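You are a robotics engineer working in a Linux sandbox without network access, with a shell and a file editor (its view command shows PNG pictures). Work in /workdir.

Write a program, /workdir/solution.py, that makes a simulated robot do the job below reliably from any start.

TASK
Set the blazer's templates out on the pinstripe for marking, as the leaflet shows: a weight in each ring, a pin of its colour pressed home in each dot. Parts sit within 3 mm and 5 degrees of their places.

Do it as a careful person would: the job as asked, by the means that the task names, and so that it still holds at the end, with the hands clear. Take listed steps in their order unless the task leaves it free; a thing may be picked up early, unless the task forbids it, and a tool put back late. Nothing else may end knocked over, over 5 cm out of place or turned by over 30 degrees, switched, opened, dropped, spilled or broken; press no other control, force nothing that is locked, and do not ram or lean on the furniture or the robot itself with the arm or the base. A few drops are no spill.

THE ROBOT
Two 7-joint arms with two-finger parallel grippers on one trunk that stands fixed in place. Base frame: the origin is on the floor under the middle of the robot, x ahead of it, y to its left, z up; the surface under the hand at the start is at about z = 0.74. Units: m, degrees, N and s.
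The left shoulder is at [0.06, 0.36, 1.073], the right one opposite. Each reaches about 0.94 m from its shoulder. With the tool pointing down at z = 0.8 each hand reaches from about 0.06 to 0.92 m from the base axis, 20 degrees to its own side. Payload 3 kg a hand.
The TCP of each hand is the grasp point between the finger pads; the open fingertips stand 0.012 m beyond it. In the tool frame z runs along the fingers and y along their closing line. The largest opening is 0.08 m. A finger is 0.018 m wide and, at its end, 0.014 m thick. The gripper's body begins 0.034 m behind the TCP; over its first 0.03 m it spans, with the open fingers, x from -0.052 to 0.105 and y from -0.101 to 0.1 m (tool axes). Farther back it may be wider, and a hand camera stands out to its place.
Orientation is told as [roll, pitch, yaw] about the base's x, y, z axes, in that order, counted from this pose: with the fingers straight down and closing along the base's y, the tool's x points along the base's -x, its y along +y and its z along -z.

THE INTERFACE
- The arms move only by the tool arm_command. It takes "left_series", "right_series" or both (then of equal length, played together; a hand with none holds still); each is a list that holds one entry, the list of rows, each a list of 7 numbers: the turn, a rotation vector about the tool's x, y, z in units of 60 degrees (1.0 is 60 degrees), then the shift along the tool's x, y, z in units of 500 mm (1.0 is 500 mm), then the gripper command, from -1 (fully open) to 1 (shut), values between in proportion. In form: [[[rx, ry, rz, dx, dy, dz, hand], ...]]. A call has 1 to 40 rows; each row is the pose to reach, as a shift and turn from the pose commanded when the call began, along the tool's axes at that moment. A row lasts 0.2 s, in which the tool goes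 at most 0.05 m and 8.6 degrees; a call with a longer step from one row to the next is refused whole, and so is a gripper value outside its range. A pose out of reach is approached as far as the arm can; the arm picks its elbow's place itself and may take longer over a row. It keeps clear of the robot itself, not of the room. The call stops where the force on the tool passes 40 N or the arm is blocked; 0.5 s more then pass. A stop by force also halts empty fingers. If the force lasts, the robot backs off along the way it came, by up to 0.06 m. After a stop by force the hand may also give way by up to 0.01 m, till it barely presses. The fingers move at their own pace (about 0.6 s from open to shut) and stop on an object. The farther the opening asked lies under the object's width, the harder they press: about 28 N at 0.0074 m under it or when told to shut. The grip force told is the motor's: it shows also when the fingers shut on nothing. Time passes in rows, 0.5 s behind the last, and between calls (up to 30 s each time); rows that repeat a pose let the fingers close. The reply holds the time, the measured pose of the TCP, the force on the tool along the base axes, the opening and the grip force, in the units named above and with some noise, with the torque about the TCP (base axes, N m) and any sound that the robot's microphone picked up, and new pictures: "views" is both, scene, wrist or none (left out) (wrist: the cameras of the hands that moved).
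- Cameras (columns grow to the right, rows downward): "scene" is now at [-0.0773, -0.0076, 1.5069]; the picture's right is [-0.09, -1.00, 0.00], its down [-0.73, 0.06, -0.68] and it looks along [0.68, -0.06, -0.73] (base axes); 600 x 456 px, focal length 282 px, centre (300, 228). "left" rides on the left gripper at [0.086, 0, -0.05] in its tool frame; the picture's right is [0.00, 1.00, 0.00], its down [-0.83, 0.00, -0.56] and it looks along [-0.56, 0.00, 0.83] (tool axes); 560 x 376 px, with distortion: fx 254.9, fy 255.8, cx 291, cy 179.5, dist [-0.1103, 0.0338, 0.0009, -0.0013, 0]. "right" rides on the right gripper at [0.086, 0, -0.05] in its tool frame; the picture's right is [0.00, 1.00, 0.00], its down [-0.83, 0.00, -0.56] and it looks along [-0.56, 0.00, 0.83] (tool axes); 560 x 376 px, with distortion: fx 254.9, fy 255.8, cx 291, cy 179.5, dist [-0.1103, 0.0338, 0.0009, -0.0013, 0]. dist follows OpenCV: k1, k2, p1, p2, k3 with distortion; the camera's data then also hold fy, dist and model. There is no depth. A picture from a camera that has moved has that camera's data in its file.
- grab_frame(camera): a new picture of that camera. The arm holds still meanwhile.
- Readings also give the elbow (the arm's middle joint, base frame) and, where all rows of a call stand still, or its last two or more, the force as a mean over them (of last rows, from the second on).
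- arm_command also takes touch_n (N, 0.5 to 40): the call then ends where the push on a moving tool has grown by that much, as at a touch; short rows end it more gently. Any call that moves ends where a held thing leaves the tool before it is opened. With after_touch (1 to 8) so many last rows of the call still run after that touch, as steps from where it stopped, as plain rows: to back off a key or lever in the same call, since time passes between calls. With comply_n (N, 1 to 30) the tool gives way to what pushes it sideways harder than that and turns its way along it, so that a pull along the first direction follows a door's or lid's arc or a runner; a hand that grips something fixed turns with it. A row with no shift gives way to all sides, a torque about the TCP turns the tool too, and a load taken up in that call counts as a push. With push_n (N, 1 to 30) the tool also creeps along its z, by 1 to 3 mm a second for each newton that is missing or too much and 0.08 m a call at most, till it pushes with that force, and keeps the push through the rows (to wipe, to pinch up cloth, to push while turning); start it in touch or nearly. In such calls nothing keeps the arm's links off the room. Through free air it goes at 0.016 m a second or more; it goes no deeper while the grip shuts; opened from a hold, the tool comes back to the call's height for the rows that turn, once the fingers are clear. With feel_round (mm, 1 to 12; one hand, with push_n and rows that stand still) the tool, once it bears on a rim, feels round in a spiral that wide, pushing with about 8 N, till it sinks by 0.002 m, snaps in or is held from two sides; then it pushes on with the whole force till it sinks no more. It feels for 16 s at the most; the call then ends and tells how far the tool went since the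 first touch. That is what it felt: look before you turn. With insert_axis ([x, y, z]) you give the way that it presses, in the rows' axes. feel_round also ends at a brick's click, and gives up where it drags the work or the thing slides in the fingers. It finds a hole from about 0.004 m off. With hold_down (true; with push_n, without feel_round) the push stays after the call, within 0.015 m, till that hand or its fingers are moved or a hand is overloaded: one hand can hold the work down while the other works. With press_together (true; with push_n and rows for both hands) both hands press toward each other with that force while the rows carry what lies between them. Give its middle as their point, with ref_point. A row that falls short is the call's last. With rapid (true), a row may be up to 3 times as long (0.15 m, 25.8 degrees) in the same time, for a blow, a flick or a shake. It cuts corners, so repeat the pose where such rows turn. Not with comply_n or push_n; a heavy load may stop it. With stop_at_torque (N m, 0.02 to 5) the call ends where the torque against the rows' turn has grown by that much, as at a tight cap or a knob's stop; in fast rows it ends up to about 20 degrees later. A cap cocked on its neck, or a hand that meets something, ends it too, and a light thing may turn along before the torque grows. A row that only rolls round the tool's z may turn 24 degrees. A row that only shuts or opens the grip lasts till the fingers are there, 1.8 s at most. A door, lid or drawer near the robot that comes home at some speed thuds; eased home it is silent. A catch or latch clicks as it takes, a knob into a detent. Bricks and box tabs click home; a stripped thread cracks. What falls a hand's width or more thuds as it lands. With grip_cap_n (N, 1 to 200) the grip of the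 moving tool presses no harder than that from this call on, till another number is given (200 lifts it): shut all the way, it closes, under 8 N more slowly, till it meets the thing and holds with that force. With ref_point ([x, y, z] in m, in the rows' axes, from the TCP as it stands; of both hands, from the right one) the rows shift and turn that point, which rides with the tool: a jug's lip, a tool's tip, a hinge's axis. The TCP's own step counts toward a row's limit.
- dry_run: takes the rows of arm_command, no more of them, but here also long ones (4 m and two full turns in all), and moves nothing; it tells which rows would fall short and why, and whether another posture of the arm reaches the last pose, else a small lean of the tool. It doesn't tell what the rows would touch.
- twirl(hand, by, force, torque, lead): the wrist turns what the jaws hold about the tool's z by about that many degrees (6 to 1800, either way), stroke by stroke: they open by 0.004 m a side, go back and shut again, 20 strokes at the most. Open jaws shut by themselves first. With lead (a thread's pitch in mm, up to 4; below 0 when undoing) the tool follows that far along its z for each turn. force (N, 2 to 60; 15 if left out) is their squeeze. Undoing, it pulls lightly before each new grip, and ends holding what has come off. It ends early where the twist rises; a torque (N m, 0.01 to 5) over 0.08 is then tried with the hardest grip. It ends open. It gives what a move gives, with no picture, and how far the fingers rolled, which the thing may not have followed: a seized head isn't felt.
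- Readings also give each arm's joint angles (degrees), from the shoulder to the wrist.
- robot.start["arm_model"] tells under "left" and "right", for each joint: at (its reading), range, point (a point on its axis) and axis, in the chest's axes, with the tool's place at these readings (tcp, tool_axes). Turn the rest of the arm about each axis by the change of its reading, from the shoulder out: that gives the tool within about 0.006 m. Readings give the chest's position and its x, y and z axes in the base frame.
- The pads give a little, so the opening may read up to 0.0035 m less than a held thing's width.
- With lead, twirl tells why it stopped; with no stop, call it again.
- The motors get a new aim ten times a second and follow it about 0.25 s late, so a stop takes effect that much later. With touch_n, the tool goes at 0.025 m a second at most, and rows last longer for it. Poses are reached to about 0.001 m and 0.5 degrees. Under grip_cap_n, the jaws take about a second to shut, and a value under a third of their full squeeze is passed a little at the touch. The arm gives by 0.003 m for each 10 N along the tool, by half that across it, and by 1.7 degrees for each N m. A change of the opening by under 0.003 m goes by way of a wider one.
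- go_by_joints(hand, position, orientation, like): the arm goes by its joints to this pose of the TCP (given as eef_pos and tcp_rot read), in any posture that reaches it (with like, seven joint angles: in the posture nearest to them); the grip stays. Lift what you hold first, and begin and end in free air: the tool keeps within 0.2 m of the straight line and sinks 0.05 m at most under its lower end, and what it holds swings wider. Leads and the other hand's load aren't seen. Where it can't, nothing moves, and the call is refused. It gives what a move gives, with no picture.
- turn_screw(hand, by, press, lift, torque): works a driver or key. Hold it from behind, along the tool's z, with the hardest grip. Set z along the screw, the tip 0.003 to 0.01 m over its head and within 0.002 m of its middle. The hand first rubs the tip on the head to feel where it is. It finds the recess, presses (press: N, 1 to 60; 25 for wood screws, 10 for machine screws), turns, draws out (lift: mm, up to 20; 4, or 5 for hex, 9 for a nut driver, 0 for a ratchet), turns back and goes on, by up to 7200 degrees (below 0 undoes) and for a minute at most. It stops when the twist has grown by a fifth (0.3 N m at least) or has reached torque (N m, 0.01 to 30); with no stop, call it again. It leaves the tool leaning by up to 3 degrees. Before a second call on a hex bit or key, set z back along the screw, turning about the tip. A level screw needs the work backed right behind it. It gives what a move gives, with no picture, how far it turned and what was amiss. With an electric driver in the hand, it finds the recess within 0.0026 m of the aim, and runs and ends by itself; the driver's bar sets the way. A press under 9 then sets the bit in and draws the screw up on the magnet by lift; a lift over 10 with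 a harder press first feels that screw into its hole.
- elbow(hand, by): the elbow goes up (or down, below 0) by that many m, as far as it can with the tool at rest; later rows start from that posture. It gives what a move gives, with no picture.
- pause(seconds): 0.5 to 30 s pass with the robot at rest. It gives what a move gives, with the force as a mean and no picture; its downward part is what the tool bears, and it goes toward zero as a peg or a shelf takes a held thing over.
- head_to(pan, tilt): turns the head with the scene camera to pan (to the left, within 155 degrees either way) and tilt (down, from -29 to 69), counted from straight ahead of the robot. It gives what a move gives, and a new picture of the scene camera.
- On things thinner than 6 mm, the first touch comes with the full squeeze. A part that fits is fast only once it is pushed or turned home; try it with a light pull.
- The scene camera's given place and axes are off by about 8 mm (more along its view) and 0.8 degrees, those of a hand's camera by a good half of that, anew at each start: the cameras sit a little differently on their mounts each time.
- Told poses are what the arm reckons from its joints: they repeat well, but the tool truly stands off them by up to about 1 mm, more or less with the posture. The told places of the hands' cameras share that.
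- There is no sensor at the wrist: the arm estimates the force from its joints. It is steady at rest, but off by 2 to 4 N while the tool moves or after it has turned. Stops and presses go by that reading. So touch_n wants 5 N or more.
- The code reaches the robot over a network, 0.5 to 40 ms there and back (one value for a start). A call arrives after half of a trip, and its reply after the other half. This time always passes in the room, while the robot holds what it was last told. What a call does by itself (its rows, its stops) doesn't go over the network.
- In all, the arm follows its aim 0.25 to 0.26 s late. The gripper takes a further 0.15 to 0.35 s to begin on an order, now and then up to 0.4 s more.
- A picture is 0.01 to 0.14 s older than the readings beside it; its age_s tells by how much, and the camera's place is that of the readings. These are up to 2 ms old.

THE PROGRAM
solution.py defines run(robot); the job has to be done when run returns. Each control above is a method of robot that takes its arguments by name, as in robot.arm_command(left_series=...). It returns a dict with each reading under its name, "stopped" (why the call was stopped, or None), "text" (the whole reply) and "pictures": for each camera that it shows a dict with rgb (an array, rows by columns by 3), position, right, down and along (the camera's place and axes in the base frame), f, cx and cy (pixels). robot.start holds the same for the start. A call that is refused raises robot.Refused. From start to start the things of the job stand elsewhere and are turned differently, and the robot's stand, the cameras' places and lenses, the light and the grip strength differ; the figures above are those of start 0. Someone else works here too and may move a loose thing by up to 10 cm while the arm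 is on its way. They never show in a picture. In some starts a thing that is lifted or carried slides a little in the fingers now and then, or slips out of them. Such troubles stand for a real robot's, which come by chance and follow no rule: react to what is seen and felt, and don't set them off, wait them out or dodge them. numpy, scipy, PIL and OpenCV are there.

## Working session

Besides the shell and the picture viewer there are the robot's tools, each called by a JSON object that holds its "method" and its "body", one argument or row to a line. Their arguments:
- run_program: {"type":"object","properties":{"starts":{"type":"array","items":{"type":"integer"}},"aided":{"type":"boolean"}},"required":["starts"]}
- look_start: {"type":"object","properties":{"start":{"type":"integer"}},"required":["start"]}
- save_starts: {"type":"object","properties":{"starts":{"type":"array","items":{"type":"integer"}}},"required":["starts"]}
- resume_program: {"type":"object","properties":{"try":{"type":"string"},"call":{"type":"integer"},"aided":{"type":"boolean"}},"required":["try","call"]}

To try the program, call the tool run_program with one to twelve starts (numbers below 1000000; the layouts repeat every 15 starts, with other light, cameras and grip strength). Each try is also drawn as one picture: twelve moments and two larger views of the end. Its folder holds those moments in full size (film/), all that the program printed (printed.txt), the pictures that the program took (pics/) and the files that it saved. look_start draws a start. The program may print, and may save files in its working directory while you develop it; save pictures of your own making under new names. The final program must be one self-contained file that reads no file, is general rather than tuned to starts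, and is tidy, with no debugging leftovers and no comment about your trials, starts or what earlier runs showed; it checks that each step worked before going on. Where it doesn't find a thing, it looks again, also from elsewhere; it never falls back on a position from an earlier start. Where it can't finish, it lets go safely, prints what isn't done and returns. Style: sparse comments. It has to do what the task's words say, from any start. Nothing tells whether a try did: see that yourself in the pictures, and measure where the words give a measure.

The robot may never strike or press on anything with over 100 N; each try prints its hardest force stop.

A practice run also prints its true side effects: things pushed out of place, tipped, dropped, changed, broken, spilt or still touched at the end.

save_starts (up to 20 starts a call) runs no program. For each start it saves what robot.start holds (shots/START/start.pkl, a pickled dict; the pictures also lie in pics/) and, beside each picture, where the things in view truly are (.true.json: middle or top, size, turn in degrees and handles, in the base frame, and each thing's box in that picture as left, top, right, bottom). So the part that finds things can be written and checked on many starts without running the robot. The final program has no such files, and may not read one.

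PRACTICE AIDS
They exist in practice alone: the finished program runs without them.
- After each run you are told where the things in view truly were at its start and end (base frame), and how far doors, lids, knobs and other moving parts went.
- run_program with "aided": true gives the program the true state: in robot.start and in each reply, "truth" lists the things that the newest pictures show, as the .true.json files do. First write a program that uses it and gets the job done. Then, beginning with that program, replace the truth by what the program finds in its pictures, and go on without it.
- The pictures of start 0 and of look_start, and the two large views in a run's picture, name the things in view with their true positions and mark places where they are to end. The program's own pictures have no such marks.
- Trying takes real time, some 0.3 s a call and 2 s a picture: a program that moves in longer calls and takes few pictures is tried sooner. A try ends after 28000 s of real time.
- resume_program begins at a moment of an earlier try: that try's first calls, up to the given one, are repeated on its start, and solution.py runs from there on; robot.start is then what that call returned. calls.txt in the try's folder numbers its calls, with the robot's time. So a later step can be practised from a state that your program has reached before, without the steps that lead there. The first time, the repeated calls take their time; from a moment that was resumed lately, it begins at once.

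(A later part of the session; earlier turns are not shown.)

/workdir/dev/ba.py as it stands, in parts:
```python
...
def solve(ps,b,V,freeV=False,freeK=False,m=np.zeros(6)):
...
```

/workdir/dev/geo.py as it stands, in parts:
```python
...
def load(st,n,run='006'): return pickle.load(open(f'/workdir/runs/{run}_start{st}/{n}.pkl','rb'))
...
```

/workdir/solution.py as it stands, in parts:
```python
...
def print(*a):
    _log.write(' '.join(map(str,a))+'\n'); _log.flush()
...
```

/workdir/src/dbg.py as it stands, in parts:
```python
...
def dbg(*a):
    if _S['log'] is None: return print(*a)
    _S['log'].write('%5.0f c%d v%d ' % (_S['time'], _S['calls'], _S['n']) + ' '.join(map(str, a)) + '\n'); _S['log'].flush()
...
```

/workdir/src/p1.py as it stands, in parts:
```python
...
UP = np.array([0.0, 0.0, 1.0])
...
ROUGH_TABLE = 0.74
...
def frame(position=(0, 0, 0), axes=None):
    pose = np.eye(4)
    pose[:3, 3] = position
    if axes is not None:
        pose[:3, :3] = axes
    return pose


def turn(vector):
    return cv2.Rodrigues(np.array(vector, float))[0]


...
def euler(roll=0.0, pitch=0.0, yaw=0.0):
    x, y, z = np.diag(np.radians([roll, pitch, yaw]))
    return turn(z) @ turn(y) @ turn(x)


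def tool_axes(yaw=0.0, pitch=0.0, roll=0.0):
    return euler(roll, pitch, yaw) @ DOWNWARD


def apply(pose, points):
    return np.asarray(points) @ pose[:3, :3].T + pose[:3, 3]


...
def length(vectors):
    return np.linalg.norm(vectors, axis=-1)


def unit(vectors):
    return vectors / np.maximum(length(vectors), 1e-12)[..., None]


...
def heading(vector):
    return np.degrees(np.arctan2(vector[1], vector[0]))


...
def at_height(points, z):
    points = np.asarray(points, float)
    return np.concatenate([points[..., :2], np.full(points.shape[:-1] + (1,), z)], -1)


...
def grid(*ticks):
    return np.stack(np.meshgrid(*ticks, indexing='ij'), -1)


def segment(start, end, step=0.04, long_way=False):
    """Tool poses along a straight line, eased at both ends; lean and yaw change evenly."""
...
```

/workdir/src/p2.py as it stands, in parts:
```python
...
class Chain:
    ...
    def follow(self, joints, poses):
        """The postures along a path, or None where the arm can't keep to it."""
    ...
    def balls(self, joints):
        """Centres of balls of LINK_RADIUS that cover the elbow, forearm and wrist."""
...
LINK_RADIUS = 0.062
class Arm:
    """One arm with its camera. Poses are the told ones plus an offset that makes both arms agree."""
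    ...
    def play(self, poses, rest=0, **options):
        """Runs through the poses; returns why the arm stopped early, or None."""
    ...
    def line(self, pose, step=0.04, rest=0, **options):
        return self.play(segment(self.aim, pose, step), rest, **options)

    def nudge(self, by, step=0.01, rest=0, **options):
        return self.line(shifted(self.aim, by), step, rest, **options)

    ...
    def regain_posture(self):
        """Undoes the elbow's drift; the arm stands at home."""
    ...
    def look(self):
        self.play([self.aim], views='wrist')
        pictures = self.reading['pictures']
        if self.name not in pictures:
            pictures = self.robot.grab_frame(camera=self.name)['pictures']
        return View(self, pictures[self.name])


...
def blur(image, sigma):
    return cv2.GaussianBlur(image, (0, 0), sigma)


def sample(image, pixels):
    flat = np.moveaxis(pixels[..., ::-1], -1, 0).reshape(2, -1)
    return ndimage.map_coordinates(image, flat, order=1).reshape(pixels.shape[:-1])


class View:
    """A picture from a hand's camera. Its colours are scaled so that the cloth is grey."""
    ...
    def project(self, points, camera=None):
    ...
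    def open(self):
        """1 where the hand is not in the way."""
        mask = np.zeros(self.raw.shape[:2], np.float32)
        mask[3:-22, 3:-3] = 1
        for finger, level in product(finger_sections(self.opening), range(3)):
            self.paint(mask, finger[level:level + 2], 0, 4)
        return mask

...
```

```bash
cd /workdir; cat > src/p3.py <<'E'
# ---------------------------------------------------------------- the kit

def outward(polygon):
    """Outward normals of a clockwise polygon's sides."""
    return unit(np.roll(polygon, -1, 0) - polygon)[:, ::-1] * [-1, 1]


def grown(polygon, by):
    after = outward(polygon)
    before = np.roll(after, 1, 0)
    return polygon + by * (before + after) / (1 + (before * after).sum(1))[:, None]


def beyond(polygon, points):
    """About how far the points lie outside a nearly convex polygon."""
    normals = outward(polygon)
    return (points[..., :2] @ normals.T - (polygon * normals).sum(1)).max(-1)


class Pattern:
    """A template as the leaflet lays it: mm from the board's middle, x to the right, y to the back."""

    def __init__(self, outline, knob, ring, dots, colour, holes, rounded=()):
        self.place = np.array(knob) / 1000
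        self.outline, self.ring, self.dots, self.holes = (
            np.array(part) / 1000 - self.place for part in (outline, ring, dots, holes))
        self.colour, self.rounded = colour, rounded

    def sides(self, offset, step):
        """Points and normals along the straight parts of the outline."""
        polygon = grown(self.outline, offset)
        points, normals = [], []
        for i, normal in enumerate(outward(polygon)):
            j = (i + 1) % len(polygon)
            skip = [0.023 + offset if k in self.rounded else 0.005 for k in (i, j)]
            for along in np.arange(skip[0], length(polygon[j] - polygon[i]) - skip[1], step):
                points.append(polygon[i] + unit(polygon[j] - polygon[i]) * along)
                normals.append(normal)
        return np.array(points), np.array(normals)


PATTERNS = {
    'flap': Pattern([(41.6, 86.5), (191.6, 86.5), (191.6, 18.5), (41.6, 18.5)],
                    (108.6, 52.5), (151.6, 49.5), [(70.6, 42.45)], 'blue', [(52.6, 74.5), (182.6, 74.5)], (2, 3)),
    'collar': Pattern([(-187.9, 92.4), (-83.0, 86.4), (21.9, 92.4), (-3.0, 12.4), (-187.9, 24.4)],
                      (-85.0, 54.3), (-37.0, 51.4), [(-134.95, 56.3)], 'red', [(-175.9, 58.4), (-1.0, 60.4)]),
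    'lapel': Pattern([(-18.2, -55.7), (166.7, -9.7), (196.8, -35.7), (196.8, -91.7), (-18.2, -91.7)],
                     (99.8, -59.7), (147.8, -51.7), [(23.8, -69.75), (62.75, -65.75)], 'red',
                     [(-7.2, -75.7), (185.8, -77.7)]),
    'cuff': Pattern([(-190.0, -15.7), (-54.0, -15.7), (-30.0, -39.7), (-30.0, -87.7), (-190.0, -87.7)],
                    (-106.0, -51.7), (-149.0, -47.7), [(-64.05, -47.75)], 'blue', [(-180.0, -73.7), (-40.0, -73.7)]),
}
BOARD_HALF, BOARD_HEIGHT, PEG_HEIGHT = np.array([0.208, 0.109]), 0.018, 0.012
SHEET, KNOB_TOP, KNOB_RADIUS, RING_RADIUS, DOT_RADIUS = 0.003, 0.021, 0.0075, 0.024, 0.0105


def drawn_outlines():
    parts = [(pattern.place, *pattern.sides(0.0015, 0.005)) for pattern in PATTERNS.values()]
    return (at_height(np.vstack([place + points for place, points, _ in parts]), 0),
            at_height(np.vstack([normals for _, _, normals in parts]), 0))


# ---------------------------------------------------------------- fitting shapes to pictures

def trace(view, image, points, normals, reach, kind, least, tangents=None):
    """Seeks a bright 'line', or an 'edge' that is bright on the inner side, across each point.

    Returns which points are in sight, at which it was found, the pixels found and the search directions.
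    """
    pixels = view.project(points)
    across = unit(view.project(points + 1e-4 * normals) - pixels)
    if tangents is not None:
        square = unit(view.project(points + 1e-4 * tangents) - pixels)[:, ::-1] * [1, -1]
        across = square * np.sign((square * across).sum(1))[:, None]
    steps = np.arange(-reach - 4, reach + 4.01, 0.5)
    spots = pixels[:, None] + across[:, None] * steps[:, None]
    order, sigma = (2, 2.6) if kind == 'line' else (1, 1.6)
    response = -ndimage.gaussian_filter1d(sample(image, spots), sigma, order=order, mode='nearest') * sigma ** order
    free = ndimage.minimum_filter1d(sample(view.open, spots), 7) > 0.99
    response *= free
    best = (response * (1 - 0.35 * (steps / reach) ** 2))[:, 8:-8].argmax(1) + 8
    before, peak, after = (response[np.arange(len(best)), best + k] for k in (-1, 0, 1))
    fraction = (before - after) / (2 * np.minimum(before - 2 * peak + after, -1e-9))
    in_sight = free[:, len(steps) // 2]
    found = in_sight & (peak > least) & (abs(fraction) < 1.5)
    return in_sight, found, pixels + across * (steps[best] + 0.5 * np.clip(fraction, -2, 2))[:, None], across


def minimise(misses, guess, spread, scale, rounds=3):
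    """Robust least squares on pixel misses, with a prior that the unknowns lie within spread of zero."""
    free = np.nonzero(spread)[0]
    guess = np.array(guess, float)
    for _ in range(rounds):
        now = misses(guess)
        slopes = np.array([(misses(guess + 1e-6 * step) - now) / 1e-6 for step in np.eye(len(guess))[free]])
        weighted = slopes / (scale ** 2 + now ** 2)
        prior = 1 / np.asarray(spread)[free] ** 2
        guess[free] -= np.linalg.solve(weighted @ slopes.T + np.diag(prior), weighted @ now + prior * guess[free])
    return guess


def varied(pose, change):
    return pose @ frame(change[:3], turn(change[3:6]))


def find_board(view):
    """The board's rough pose from its drawn outlines, or None."""
    cell = 0.002
    ground = at_height(grid(np.arange(0.25, 1.0, cell), np.arange(-0.6, 0.6, cell)), ROUGH_TABLE + BOARD_HEIGHT)
    pixels = view.project(ground)
    red, green, _ = view.rgb
    pale = (blur(red, 2) > 0.93 * blur(green, 2)) & (red < 1.35 * green)
    pale = cv2.erode(pale * view.open, np.ones((5, 5)))
    lines = sample(np.clip(view.ink - blur(view.ink, 2), -0.03, 0.03) * pale, pixels)
    lines = blur(np.maximum(lines, 0), 1.2)
    lines -= blur(lines, 5)
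    best = (0.0, None)
    for yaw in np.arange(0, 360, 2):
        cells = np.round(drawn_outlines()[0] @ euler(yaw=yaw).T / cell).astype(int) + 115
        kernel = np.zeros((231, 231), np.float32)
        kernel[cells[:, 0], cells[:, 1]] = 1 / len(cells)
        score = cv2.filter2D(lines, -1, kernel, borderType=cv2.BORDER_CONSTANT)
        if score.max() > best[0]:
            best = (score.max(), frame(ground.reshape(-1, 3)[score.argmax()], euler(yaw=yaw)))
    dbg('board', best[0], best[1][:3, 3] * 1000, heading(best[1][:3, 0]))  #DBG
    return best[1]


def calibrate(arm, views, board):
    """Fits the camera's mount and the board's pose to the drawn outlines; gives the pose and the share that fits."""
    points, normals = drawn_outlines()
    mount, change = arm.mount, np.zeros(12)
    spread = [0.02, 0.02, 0.01, 0, 0, 0.05] + [0.005] * 3 + [0.008] * 3
    for reach in (18, 10, 5, 2, 2):
        pose, traces = varied(board, change), []
        across = normals @ pose[:3, :3].T
        for view in views:
            traces.append(trace(view, view.ink, apply(pose, points), across, reach, 'line', 0.012, np.cross(UP, across)))

        def misses(guess):
            placed, camera = apply(varied(board, guess), points), varied(mount, guess[6:])
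            return np.concatenate([((view.project(placed[ok], view.tool @ camera) - pixels[ok]) * way[ok]).sum(1)
                                   for view, (_, ok, pixels, way) in zip(views, traces)])

        change = minimise(misses, change, spread, reach / 4)
        arm.mount = varied(mount, change[6:])
    share = (abs(misses(change)) < 1).sum() / max(sum(t[0].sum() for t in traces), 150)
    dbg('cal', arm.name, change[6:9] * 1e3, np.degrees(change[9:]), varied(board, change)[:3, 3] * 1e3, 'share %.2f res %.2f' % (share, 1.48 * np.median(abs(misses(change)))))  #DBG
    return varied(board, change), share


E
cat > src/collect.py <<'E'
def camera_pose(arm, position, axes):
    return frame(np.asarray(position) - axes @ arm.mount[:3, 3], axes)
def run(robot):
    arms = [Arm(robot, 'right'), Arm(robot, 'left')]
    for a in arms:
        a.line(a.home); dbg(np.degrees(a.joints)); a.home_joints = a.joints
    board = None
    for a in arms:
        s = a.side
        def go(T, lw=False):
            seg = segment(a.aim, T, long_way=lw); qs = a.chain.follow(a.joints, seg)
            a.play(seg)
            dbg('pred err', None if qs is None else (np.degrees(abs(qs[-1] - a.joints).max()).round(1), (min(a.chain.balls(q)[:, 1].min() for q in qs) - LINK_RADIUS).round(3)))
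            return a.look()
        a.look()
        if board is None:
            v = go(camera_pose(a, [0.48, -0.1, 1.04], tool_axes(0, 18))); board = find_board(v)
        else:
            v = go(camera_pose(a, board[:3, 3] + [-0.12, 0.04, 0.28], tool_axes(0, 18)))
        views = [v]; c = board[:3, 3]
        for dx, dy, z, p, y in [(0.0, 0.08, 0.085, 0, -45), (-0.05, -0.05, 0.09, -15, 10), (0, 0.04, 0.11, 0, 90), (-0.02, 0.02, 0.11, 0, 170), (-0.02, 0, 0.12, 30, 170)]:
            views.append(go(frame(c + [dx, s * dy, z], tool_axes(-s * y, p))))
        b, share = calibrate(a, views, board)
        go(camera_pose(a, c + [0.17, s * 0.11, 0.27], tool_axes(-s * 170, 34)))
        a.line(camera_pose(a, c + [0.0, s * 0.2, 0.28], tool_axes(-s * 80, 10)))
        go(camera_pose(a, c + [0.1, s * 0.34, 0.3], tool_axes(0, 10)))
        go(camera_pose(a, c + [-0.13, s * 0.35, 0.3], tool_axes(0, 20)))
        go(camera_pose(a, c + [-0.28, s * 0.15, 0.3], tool_axes(0, 20)))
        a.line(a.home); dbg(np.degrees(a.joints))
        a.home_joints = a.home_joints + np.radians([20, 0, -20, 0, 0, 0, 0]); a.regain_posture(); dbg('regain', np.degrees(a.joints), a.pose[:3, 3] * 1e3)
        for d in (0, .0003, .0003, .0003, -.0003, -.0003, -.0003, -.0003):
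            a.nudge([d, d, 0], rest=1); dbg((a.pose[:3, 3] - a.home[:3, 3]) * 1e3, (a.aim[:3, 3] - a.home[:3, 3]) * 1e3)
E
cat src/p1.py src/p2.py src/p3.py src/collect.py src/dbg.py > solution.py; cat > dev/t3.py <<'E'
import sys,pickle,time; sys.path.insert(0,'/workdir')
from solution import *
class Rb: pass
for s in (0,1,4,7,12):
    r=Rb(); r.start=pickle.load(open(f'/workdir/shots/{s}/start.pkl','rb'))
    a=Arm(r,'right'); v=View(a,r.start['pictures']['right']); t=time.time(); b=find_board(v); calibrate(a,[v],b); print(time.time()-t)
E
python3 dev/t3.py
```

```text
Traceback (most recent call last):
  File "/workdir/dev/t3.py", line 6, in <module>
    a=Arm(r,'right'); v=View(a,r.start['pictures']['right']); t=time.time(); b=find_board(v); calibrate(a,[v],b); print(time.time()-t)
                                                                               ~~~~~~~~~~^^^
  File "/workdir/solution.py", line 464, in find_board
    red, green, _ = view.rgb
                    ^^^^^^^^
  File "/workdir/solution.py", line 345, in rgb
    return np.moveaxis(blur(self.raw.astype(np.float32), 0.7) * self.gain + 4, -1, 0)
                                                                ^^^^^^^^^
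AttributeError: 'View' object has no attribute 'gain'. Did you mean: 'paint'?
```

```bash
cd /workdir && ls -la . src dev runs && cat src/p1.py src/p2.py
```

```text
.:
total 3928
drwxr-xr-x  8 agent agent    4096 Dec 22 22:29 .
drwxr-xr-x 22 root  root     4096 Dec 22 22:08 ..
drwxr-xr-x  2 agent agent    4096 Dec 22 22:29 dev
-rw-r--r--  1 agent agent     797 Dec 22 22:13 lst.py
-rw-r--r--  1 agent agent 1114302 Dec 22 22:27 m.png
-rw-r--r--  1 agent agent 2833238 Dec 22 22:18 m1.png
-rw-r--r--  1 agent agent     616 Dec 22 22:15 mon.py
drwxr-xr-x  2 agent agent    4096 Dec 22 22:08 pics
drwxr-xr-x 12 agent agent    4096 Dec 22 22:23 runs
drwxr-xr-x 17 agent agent    4096 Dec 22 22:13 shots
-rw-r--r--  1 agent agent   25088 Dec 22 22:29 solution.py
drwxr-xr-x  2 agent agent    4096 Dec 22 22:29 src
drwxr-xr-x  3 agent agent    4096 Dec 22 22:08 start0

dev:
total 52
drwxr-xr-x 2 agent agent 4096 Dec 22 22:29 .
drwxr-xr-x 8 agent agent 4096 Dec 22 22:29 ..
-rw-r--r-- 1 agent agent 2834 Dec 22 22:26 V.pkl
-rw-r--r-- 1 agent agent 3060 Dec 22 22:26 ba.py
-rw-r--r-- 1 agent agent 2243 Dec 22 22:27 ba2.py
-rw-r--r-- 1 agent agent 2400 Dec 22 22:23 base0.py
-rw-r--r-- 1 agent agent 1685 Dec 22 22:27 cal.pkl
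-rw-r--r-- 1 agent agent 1225 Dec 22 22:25 fitik.py
-rw-r--r-- 1 agent agent  868 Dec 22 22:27 geo.py
-rw-r--r-- 1 agent agent 1144 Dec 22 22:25 kin.py
-rw-r--r-- 1 agent agent  575 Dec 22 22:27 t1.py
-rw-r--r-- 1 agent agent 2456 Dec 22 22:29 t2.py
-rw-r--r-- 1 agent agent  326 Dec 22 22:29 t3.py

runs:
total 48
drwxr-xr-x 12 agent agent 4096 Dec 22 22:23 .
drwxr-xr-x  8 agent agent 4096 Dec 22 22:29 ..
drwxr-xr-x  3 agent agent 4096 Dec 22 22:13 002_start1
drwxr-xr-x  4 agent agent 4096 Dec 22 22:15 003_start0
drwxr-xr-x  4 agent agent 4096 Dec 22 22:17 004_start3
drwxr-xr-x  4 agent agent 4096 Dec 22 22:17 004_start7
drwxr-xr-x  4 agent agent 4096 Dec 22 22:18 004_start8
drwxr-xr-x  4 agent agent 4096 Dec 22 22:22 005_start8
drwxr-xr-x  4 agent agent 4096 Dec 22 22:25 006_start0
drwxr-xr-x  4 agent agent 4096 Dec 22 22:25 006_start1
drwxr-xr-x  4 agent agent 4096 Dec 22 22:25 006_start3
drwxr-xr-x  4 agent agent 4096 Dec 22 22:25 006_start7

src:
total 40
drwxr-xr-x 2 agent agent  4096 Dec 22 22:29 .
drwxr-xr-x 8 agent agent  4096 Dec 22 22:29 ..
-rw-r--r-- 1 agent agent  2027 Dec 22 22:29 collect.py
-rw-r--r-- 1 agent agent  1983 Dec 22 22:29 dbg.py
-rw-r--r-- 1 agent agent  3034 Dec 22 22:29 p1.py
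-rw-r--r-- 1 agent agent 10313 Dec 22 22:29 p2.py
-rw-r--r-- 1 agent agent  7731 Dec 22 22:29 p3.py
"""Lays the blazer's templates on the pinstripe, then pins them and weights them."""
from functools import cached_property
from itertools import product

import cv2
import numpy as np
from scipy import ndimage
from scipy.spatial.transform import Rotation

UP = np.array([0.0, 0.0, 1.0])
DOWNWARD = np.diag([-1.0, 1.0, -1.0])
ROUGH_TABLE = 0.74
FINGERTIP = 0.012


class Setback(Exception):
    """A step did not work; it may be tried again."""


# ---------------------------------------------------------------- geometry

def frame(position=(0, 0, 0), axes=None):
    pose = np.eye(4)
    pose[:3, 3] = position
    if axes is not None:
        pose[:3, :3] = axes
    return pose


def turn(vector):
    return cv2.Rodrigues(np.array(vector, float))[0]


def turn_of(axes):
    return Rotation.from_matrix(axes).as_rotvec()


def euler(roll=0.0, pitch=0.0, yaw=0.0):
    x, y, z = np.diag(np.radians([roll, pitch, yaw]))
    return turn(z) @ turn(y) @ turn(x)


def tool_axes(yaw=0.0, pitch=0.0, roll=0.0):
    return euler(roll, pitch, yaw) @ DOWNWARD


def apply(pose, points):
    return np.asarray(points) @ pose[:3, :3].T + pose[:3, 3]


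def inverse(pose):
    return frame(-pose[:3, 3] @ pose[:3, :3], pose[:3, :3].T)


def shifted(pose, by):
    return frame(by) @ pose


def length(vectors):
    return np.linalg.norm(vectors, axis=-1)


def unit(vectors):
    return vectors / np.maximum(length(vectors), 1e-12)[..., None]


def swing(start, end):
    """The shortest rotation vector from one direction to another."""
    normal = np.cross(start, end)
    return unit(normal) * np.arctan2(length(normal), start @ end)


def tilt(pose):
    return np.degrees(length(swing(UP, pose[:3, 2])))


def heading(vector):
    return np.degrees(np.arctan2(vector[1], vector[0]))


def wrap(degrees):
    return (degrees + 180) % 360 - 180


def at_height(points, z):
    points = np.asarray(points, float)
    return np.concatenate([points[..., :2], np.full(points.shape[:-1] + (1,), z)], -1)


def circle(count):
    angles = np.arange(count) * 2 * np.pi / count
    return np.c_[np.cos(angles), np.sin(angles)]


def grid(*ticks):
    return np.stack(np.meshgrid(*ticks, indexing='ij'), -1)


def segment(start, end, step=0.04, long_way=False):
    """Tool poses along a straight line, eased at both ends; lean and yaw change evenly."""
    leans = [swing(-UP, pose[:3, 2]) for pose in (start, end)]
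    yaws = [heading(-turn(-lean) @ pose[:3, 0]) for lean, pose in zip(leans, (start, end))]
    spin = wrap(yaws[1] - yaws[0])
    if long_way:
        spin -= np.copysign(360, spin)
    shift = end[:3, 3] - start[:3, 3]
    angle = abs(spin) + np.degrees(length(leans[1] - leans[0]))
    count = max(1, int(np.ceil(max(length(shift) / step, angle / 8))))
    pace = np.r_[0.4, np.ones(count), 0.4] if count > 1 else np.ones(1)
    return [frame(start[:3, 3] + shift * part,
                  turn(leans[0] + (leans[1] - leans[0]) * part) @ tool_axes(yaws[0] + spin * part))
            for part in np.cumsum(pace) / pace.sum()]


# ---------------------------------------------------------------- arms

class Chain:
    """An arm's kinematics, to foresee the postures that a path leads through."""

    def __init__(self, model, chest, side):
        self.side = side
        self.zero = np.radians(model['at'])
        self.low, self.high = np.radians(model['range']).T
        self.points = apply(chest, model['point'])
        self.axes = unit(np.array(model['axis']) @ chest[:3, :3].T)
        axes = Rotation.from_matrix(np.transpose(model['tool_axes'])).as_matrix()
        self.tool = chest @ frame(model['tcp'], axes)

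    def forward(self, joints):
        axes, shift = np.eye(3), np.zeros(3)
        points, directions = np.empty((7, 3)), np.empty((7, 3))
        for i, angle in enumerate(joints - self.zero):
            points[i], directions[i] = axes @ self.points[i] + shift, axes @ self.axes[i]
            axes = axes @ turn(self.axes[i] * angle)
            shift = points[i] - axes @ self.points[i]
        return frame(shift, axes) @ self.tool, points, directions

    def slack(self, joints):
        """Degrees left to the nearest joint stop or to a stretched elbow."""
        return np.degrees(min((joints - self.low).min(), (self.high - joints).min(), joints[3] - np.radians(36)))

    def follow(self, joints, poses):
        """The postures along a path, or None where the arm can't keep to it."""
        least, postures = min(3.0, self.slack(joints) - 2), []
        for pose in poses:
            before = joints
            for _ in range(8):
                now, points, directions = self.forward(joints)
                error = np.r_[pose[:3, 3] - now[:3, 3], cv2.Rodrigues(pose[:3, :3] @ now[:3, :3].T)[0][:, 0]]
                if length(error) < 3e-4:
                    break
                jacobian = np.hstack([np.cross(directions, now[:3, 3] - points), directions]).T
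                joints = joints + jacobian.T @ np.linalg.solve(jacobian @ jacobian.T + 1e-6 * np.eye(6), error)
            else:
                return None
            if self.slack(joints) < least or abs(joints - before).max() > 0.6:
                return None
            postures.append(joints)
        return postures

    def may_reach(self, pose):
        behind = pose[:3, 3] - 0.207 * pose[:3, 2] - self.points[0]
        along = behind @ pose[:3, 2]
        return np.hypot(along, length(behind - along * pose[:3, 2]) - 0.088) < 0.715

    def balls(self, joints):
        """Centres of balls of LINK_RADIUS that cover the elbow, forearm and wrist."""
        tool, points, directions = self.forward(joints)
        elbow, wrist, bulge = points[3], points[4], -self.side * 0.075 * directions[5]
        return np.array([elbow + 0.065 * directions[3], elbow - 0.065 * directions[3],
                         wrist + self.side * 0.36 * directions[4], wrist + self.side * 0.24 * directions[4],
                         wrist + self.side * 0.12 * directions[4] + 0.7 * bulge, wrist + bulge, wrist,
                         apply(tool, [0, 0, -0.24]), apply(tool, [0, 0, -0.16])])


LINK_RADIUS = 0.062


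class Arm:
    """One arm with its camera. Poses are the told ones plus an offset that makes both arms agree."""

    def __init__(self, robot, name):
        self.robot, self.name, self.reading = robot, name, robot.start
        self.side = 1 if name == 'left' else -1
        self.chain = Chain(robot.start['arm_model'][name], frame(robot.start['chest position']), self.side)
        self.offset = np.zeros(3)
        self.aim = self.pose
        self.width = self.opening
        picture = robot.start['pictures'][name]
        axes = Rotation.from_matrix(np.c_[picture['right'], picture['down'], picture['along']]).as_matrix()
        self.mount = inverse(self.pose) @ frame(picture['position'], axes)
        self.gain = np.ones(3, np.float32)
        self.home = frame([0.43, self.side * 0.36, 1.0], tool_axes())
        self.home_joints = self.joints
        self.held = None
        self.hold = None

    @property
    def pose(self):
        roll, pitch, yaw = self.reading[self.name + '_tcp_rot']
        return frame(self.reading[self.name + '_eef_pos'] + self.offset, tool_axes(yaw, pitch, roll))

    @property
    def joints(self):
        return np.radians(self.reading[self.name + '_joint angles'])

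    @property
    def opening(self):
        return self.reading[self.name + '_opening']

    @property
    def force(self):
        return np.array(self.reading.get(self.name + '_mean force') or self.reading[self.name + '_contact_force'])

    def play(self, poses, rest=0, **options):
        """Runs through the poses; returns why the arm stopped early, or None."""
        poses = list(poses) + [poses[-1]] * rest
        grip = float(np.clip(1 - self.width / 0.04, -1, 1))
        for first in range(0, len(poses), 40):
            part = poses[first:first + 40]
            steps = [inverse(self.aim) @ pose for pose in part]
            rows = [np.r_[np.degrees(turn_of(s[:3, :3])) / 60, s[:3, 3] / 0.5, grip].tolist() for s in steps]
            try:
                self.reading = self.robot.arm_command(**{self.name + '_series': [rows]}, **options)
            except self.robot.Refused as refusal:
                raise Setback(f'a move was refused: {refusal}') from refusal
            trouble = self.reading['stopped']
            if not trouble and 'out of reach' in self.reading['text']:
                miss = inverse(part[-1]) @ self.pose
                if length(miss[:3, 3]) > 0.003 or length(turn_of(miss[:3, :3])) > 0.02:
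                    trouble = 'out of reach'
            if trouble:
                self.aim = self.pose
                return trouble
            self.aim = part[-1]
        return None

    def line(self, pose, step=0.04, rest=0, **options):
        return self.play(segment(self.aim, pose, step), rest, **options)

    def nudge(self, by, step=0.01, rest=0, **options):
        return self.line(shifted(self.aim, by), step, rest, **options)

    def grip(self, width, force=200):
        self.width = width
        self.play([self.aim], grip_cap_n=force)

    def regain_posture(self):
        """Undoes the elbow's drift; the arm stands at home."""
        if abs(self.joints - self.home_joints).max() < np.radians(12):
            return
        try:
            self.reading = self.robot.go_by_joints(
                hand=self.name, position=(self.home[:3, 3] - self.offset).tolist(), orientation=[0, 0, 0],
                like=np.degrees(self.home_joints).tolist())
        except self.robot.Refused:
            return
        self.aim = self.pose

    def look(self):
        self.play([self.aim], views='wrist')
        pictures = self.reading['pictures']
        if self.name not in pictures:
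            pictures = self.robot.grab_frame(camera=self.name)['pictures']
        return View(self, pictures[self.name])


# ---------------------------------------------------------------- pictures

def finger_sections(width):
    """Corners of each finger's cross sections, from the tip to the root, in the tool frame."""
    levels = [(FINGERTIP, 0.009, 0.0, 0.014), (-0.008, 0.009, 0.0, 0.016),
              (-0.024, 0.0105, 0.012, 0.030), (-0.036, 0.0105, 0.012, 0.031)]
    return np.array([[[(sx * half, side * (width / 2 + y), z) for sx, y in ((-1, a), (1, a), (1, b), (-1, b))]
                      for z, half, a, b in levels] for side in (-1, 1)])


def ramp(values, low, high):
    return np.clip((values - low) / (high - low), 0, 1)


def blur(image, sigma):
    return cv2.GaussianBlur(image, (0, 0), sigma)


def sample(image, pixels):
    flat = np.moveaxis(pixels[..., ::-1], -1, 0).reshape(2, -1)
    return ndimage.map_coordinates(image, flat, order=1).reshape(pixels.shape[:-1])


class View:
    """A picture from a hand's camera. Its colours are scaled so that the cloth is grey."""

    def __init__(self, arm, picture):
        self.arm, self.opening = arm, arm.opening
        self.told = shifted(arm.pose, -arm.offset)
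        self.raw = picture['rgb']
        self.focal = np.array([picture['f'], picture.get('fy', picture['f'])])
        self.centre = np.array([picture['cx'], picture['cy']]) - 0.5
        self.distortion = np.array(picture.get('dist', np.zeros(5)), float)
        keep(self, picture)  #DBG

    @property
    def tool(self):
        return shifted(self.told, self.arm.offset)

    @property
    def camera(self):
        return self.tool @ self.arm.mount

    def project(self, points, camera=None):
        local = apply(inverse(self.camera if camera is None else camera), points)
        depth = np.maximum(local[..., 2], 1e-3)
        x, y = np.clip(local[..., 0] / depth, -3, 3), np.clip(local[..., 1] / depth, -3, 3)
        k1, k2, p1, p2, k3 = self.distortion
        r = x * x + y * y
        radial = 1 + r * (k1 + r * (k2 + r * k3))
        return np.stack([x * radial + 2 * p1 * x * y + p2 * (r + 2 * x * x),
                         y * radial + 2 * p2 * x * y + p1 * (r + 2 * y * y)], -1) * self.focal + self.centre

    def on_level(self, pixel, z):
        """Where the ray through a pixel meets the height z."""
        seen = ((np.asarray(pixel, float) - self.centre) / self.focal).reshape(1, 1, 2)
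        camera = self.camera
        ray = camera[:3, :3] @ np.r_[cv2.undistortPoints(seen, np.eye(3), self.distortion).ravel(), 1]
        return camera[:3, 3] + ray * (z - camera[2, 3]) / min(ray[2], -1e-3)

    def paint(self, image, points, value, margin=0):
        hull = cv2.convexHull(np.round(self.project(points.reshape(-1, 3))).astype(np.int32))
        cv2.fillConvexPoly(image, hull, value)
        if margin:
            cv2.polylines(image, [hull], True, value, 2 * margin)

    @cached_property
    def open(self):
        """1 where the hand is not in the way."""
        mask = np.zeros(self.raw.shape[:2], np.float32)
        mask[3:-22, 3:-3] = 1
        for finger, level in product(finger_sections(self.opening), range(3)):
            self.paint(mask, finger[level:level + 2], 0, 4)
        return mask

    @cached_property
    def rgb(self):
        return np.moveaxis(blur(self.raw.astype(np.float32), 0.7) * self.gain + 4, -1, 0)

    @cached_property
    def ink(self):
        red, _, blue = self.rgb
        return (blue - red) / blur(blue, 3)

#CHANNELS
```

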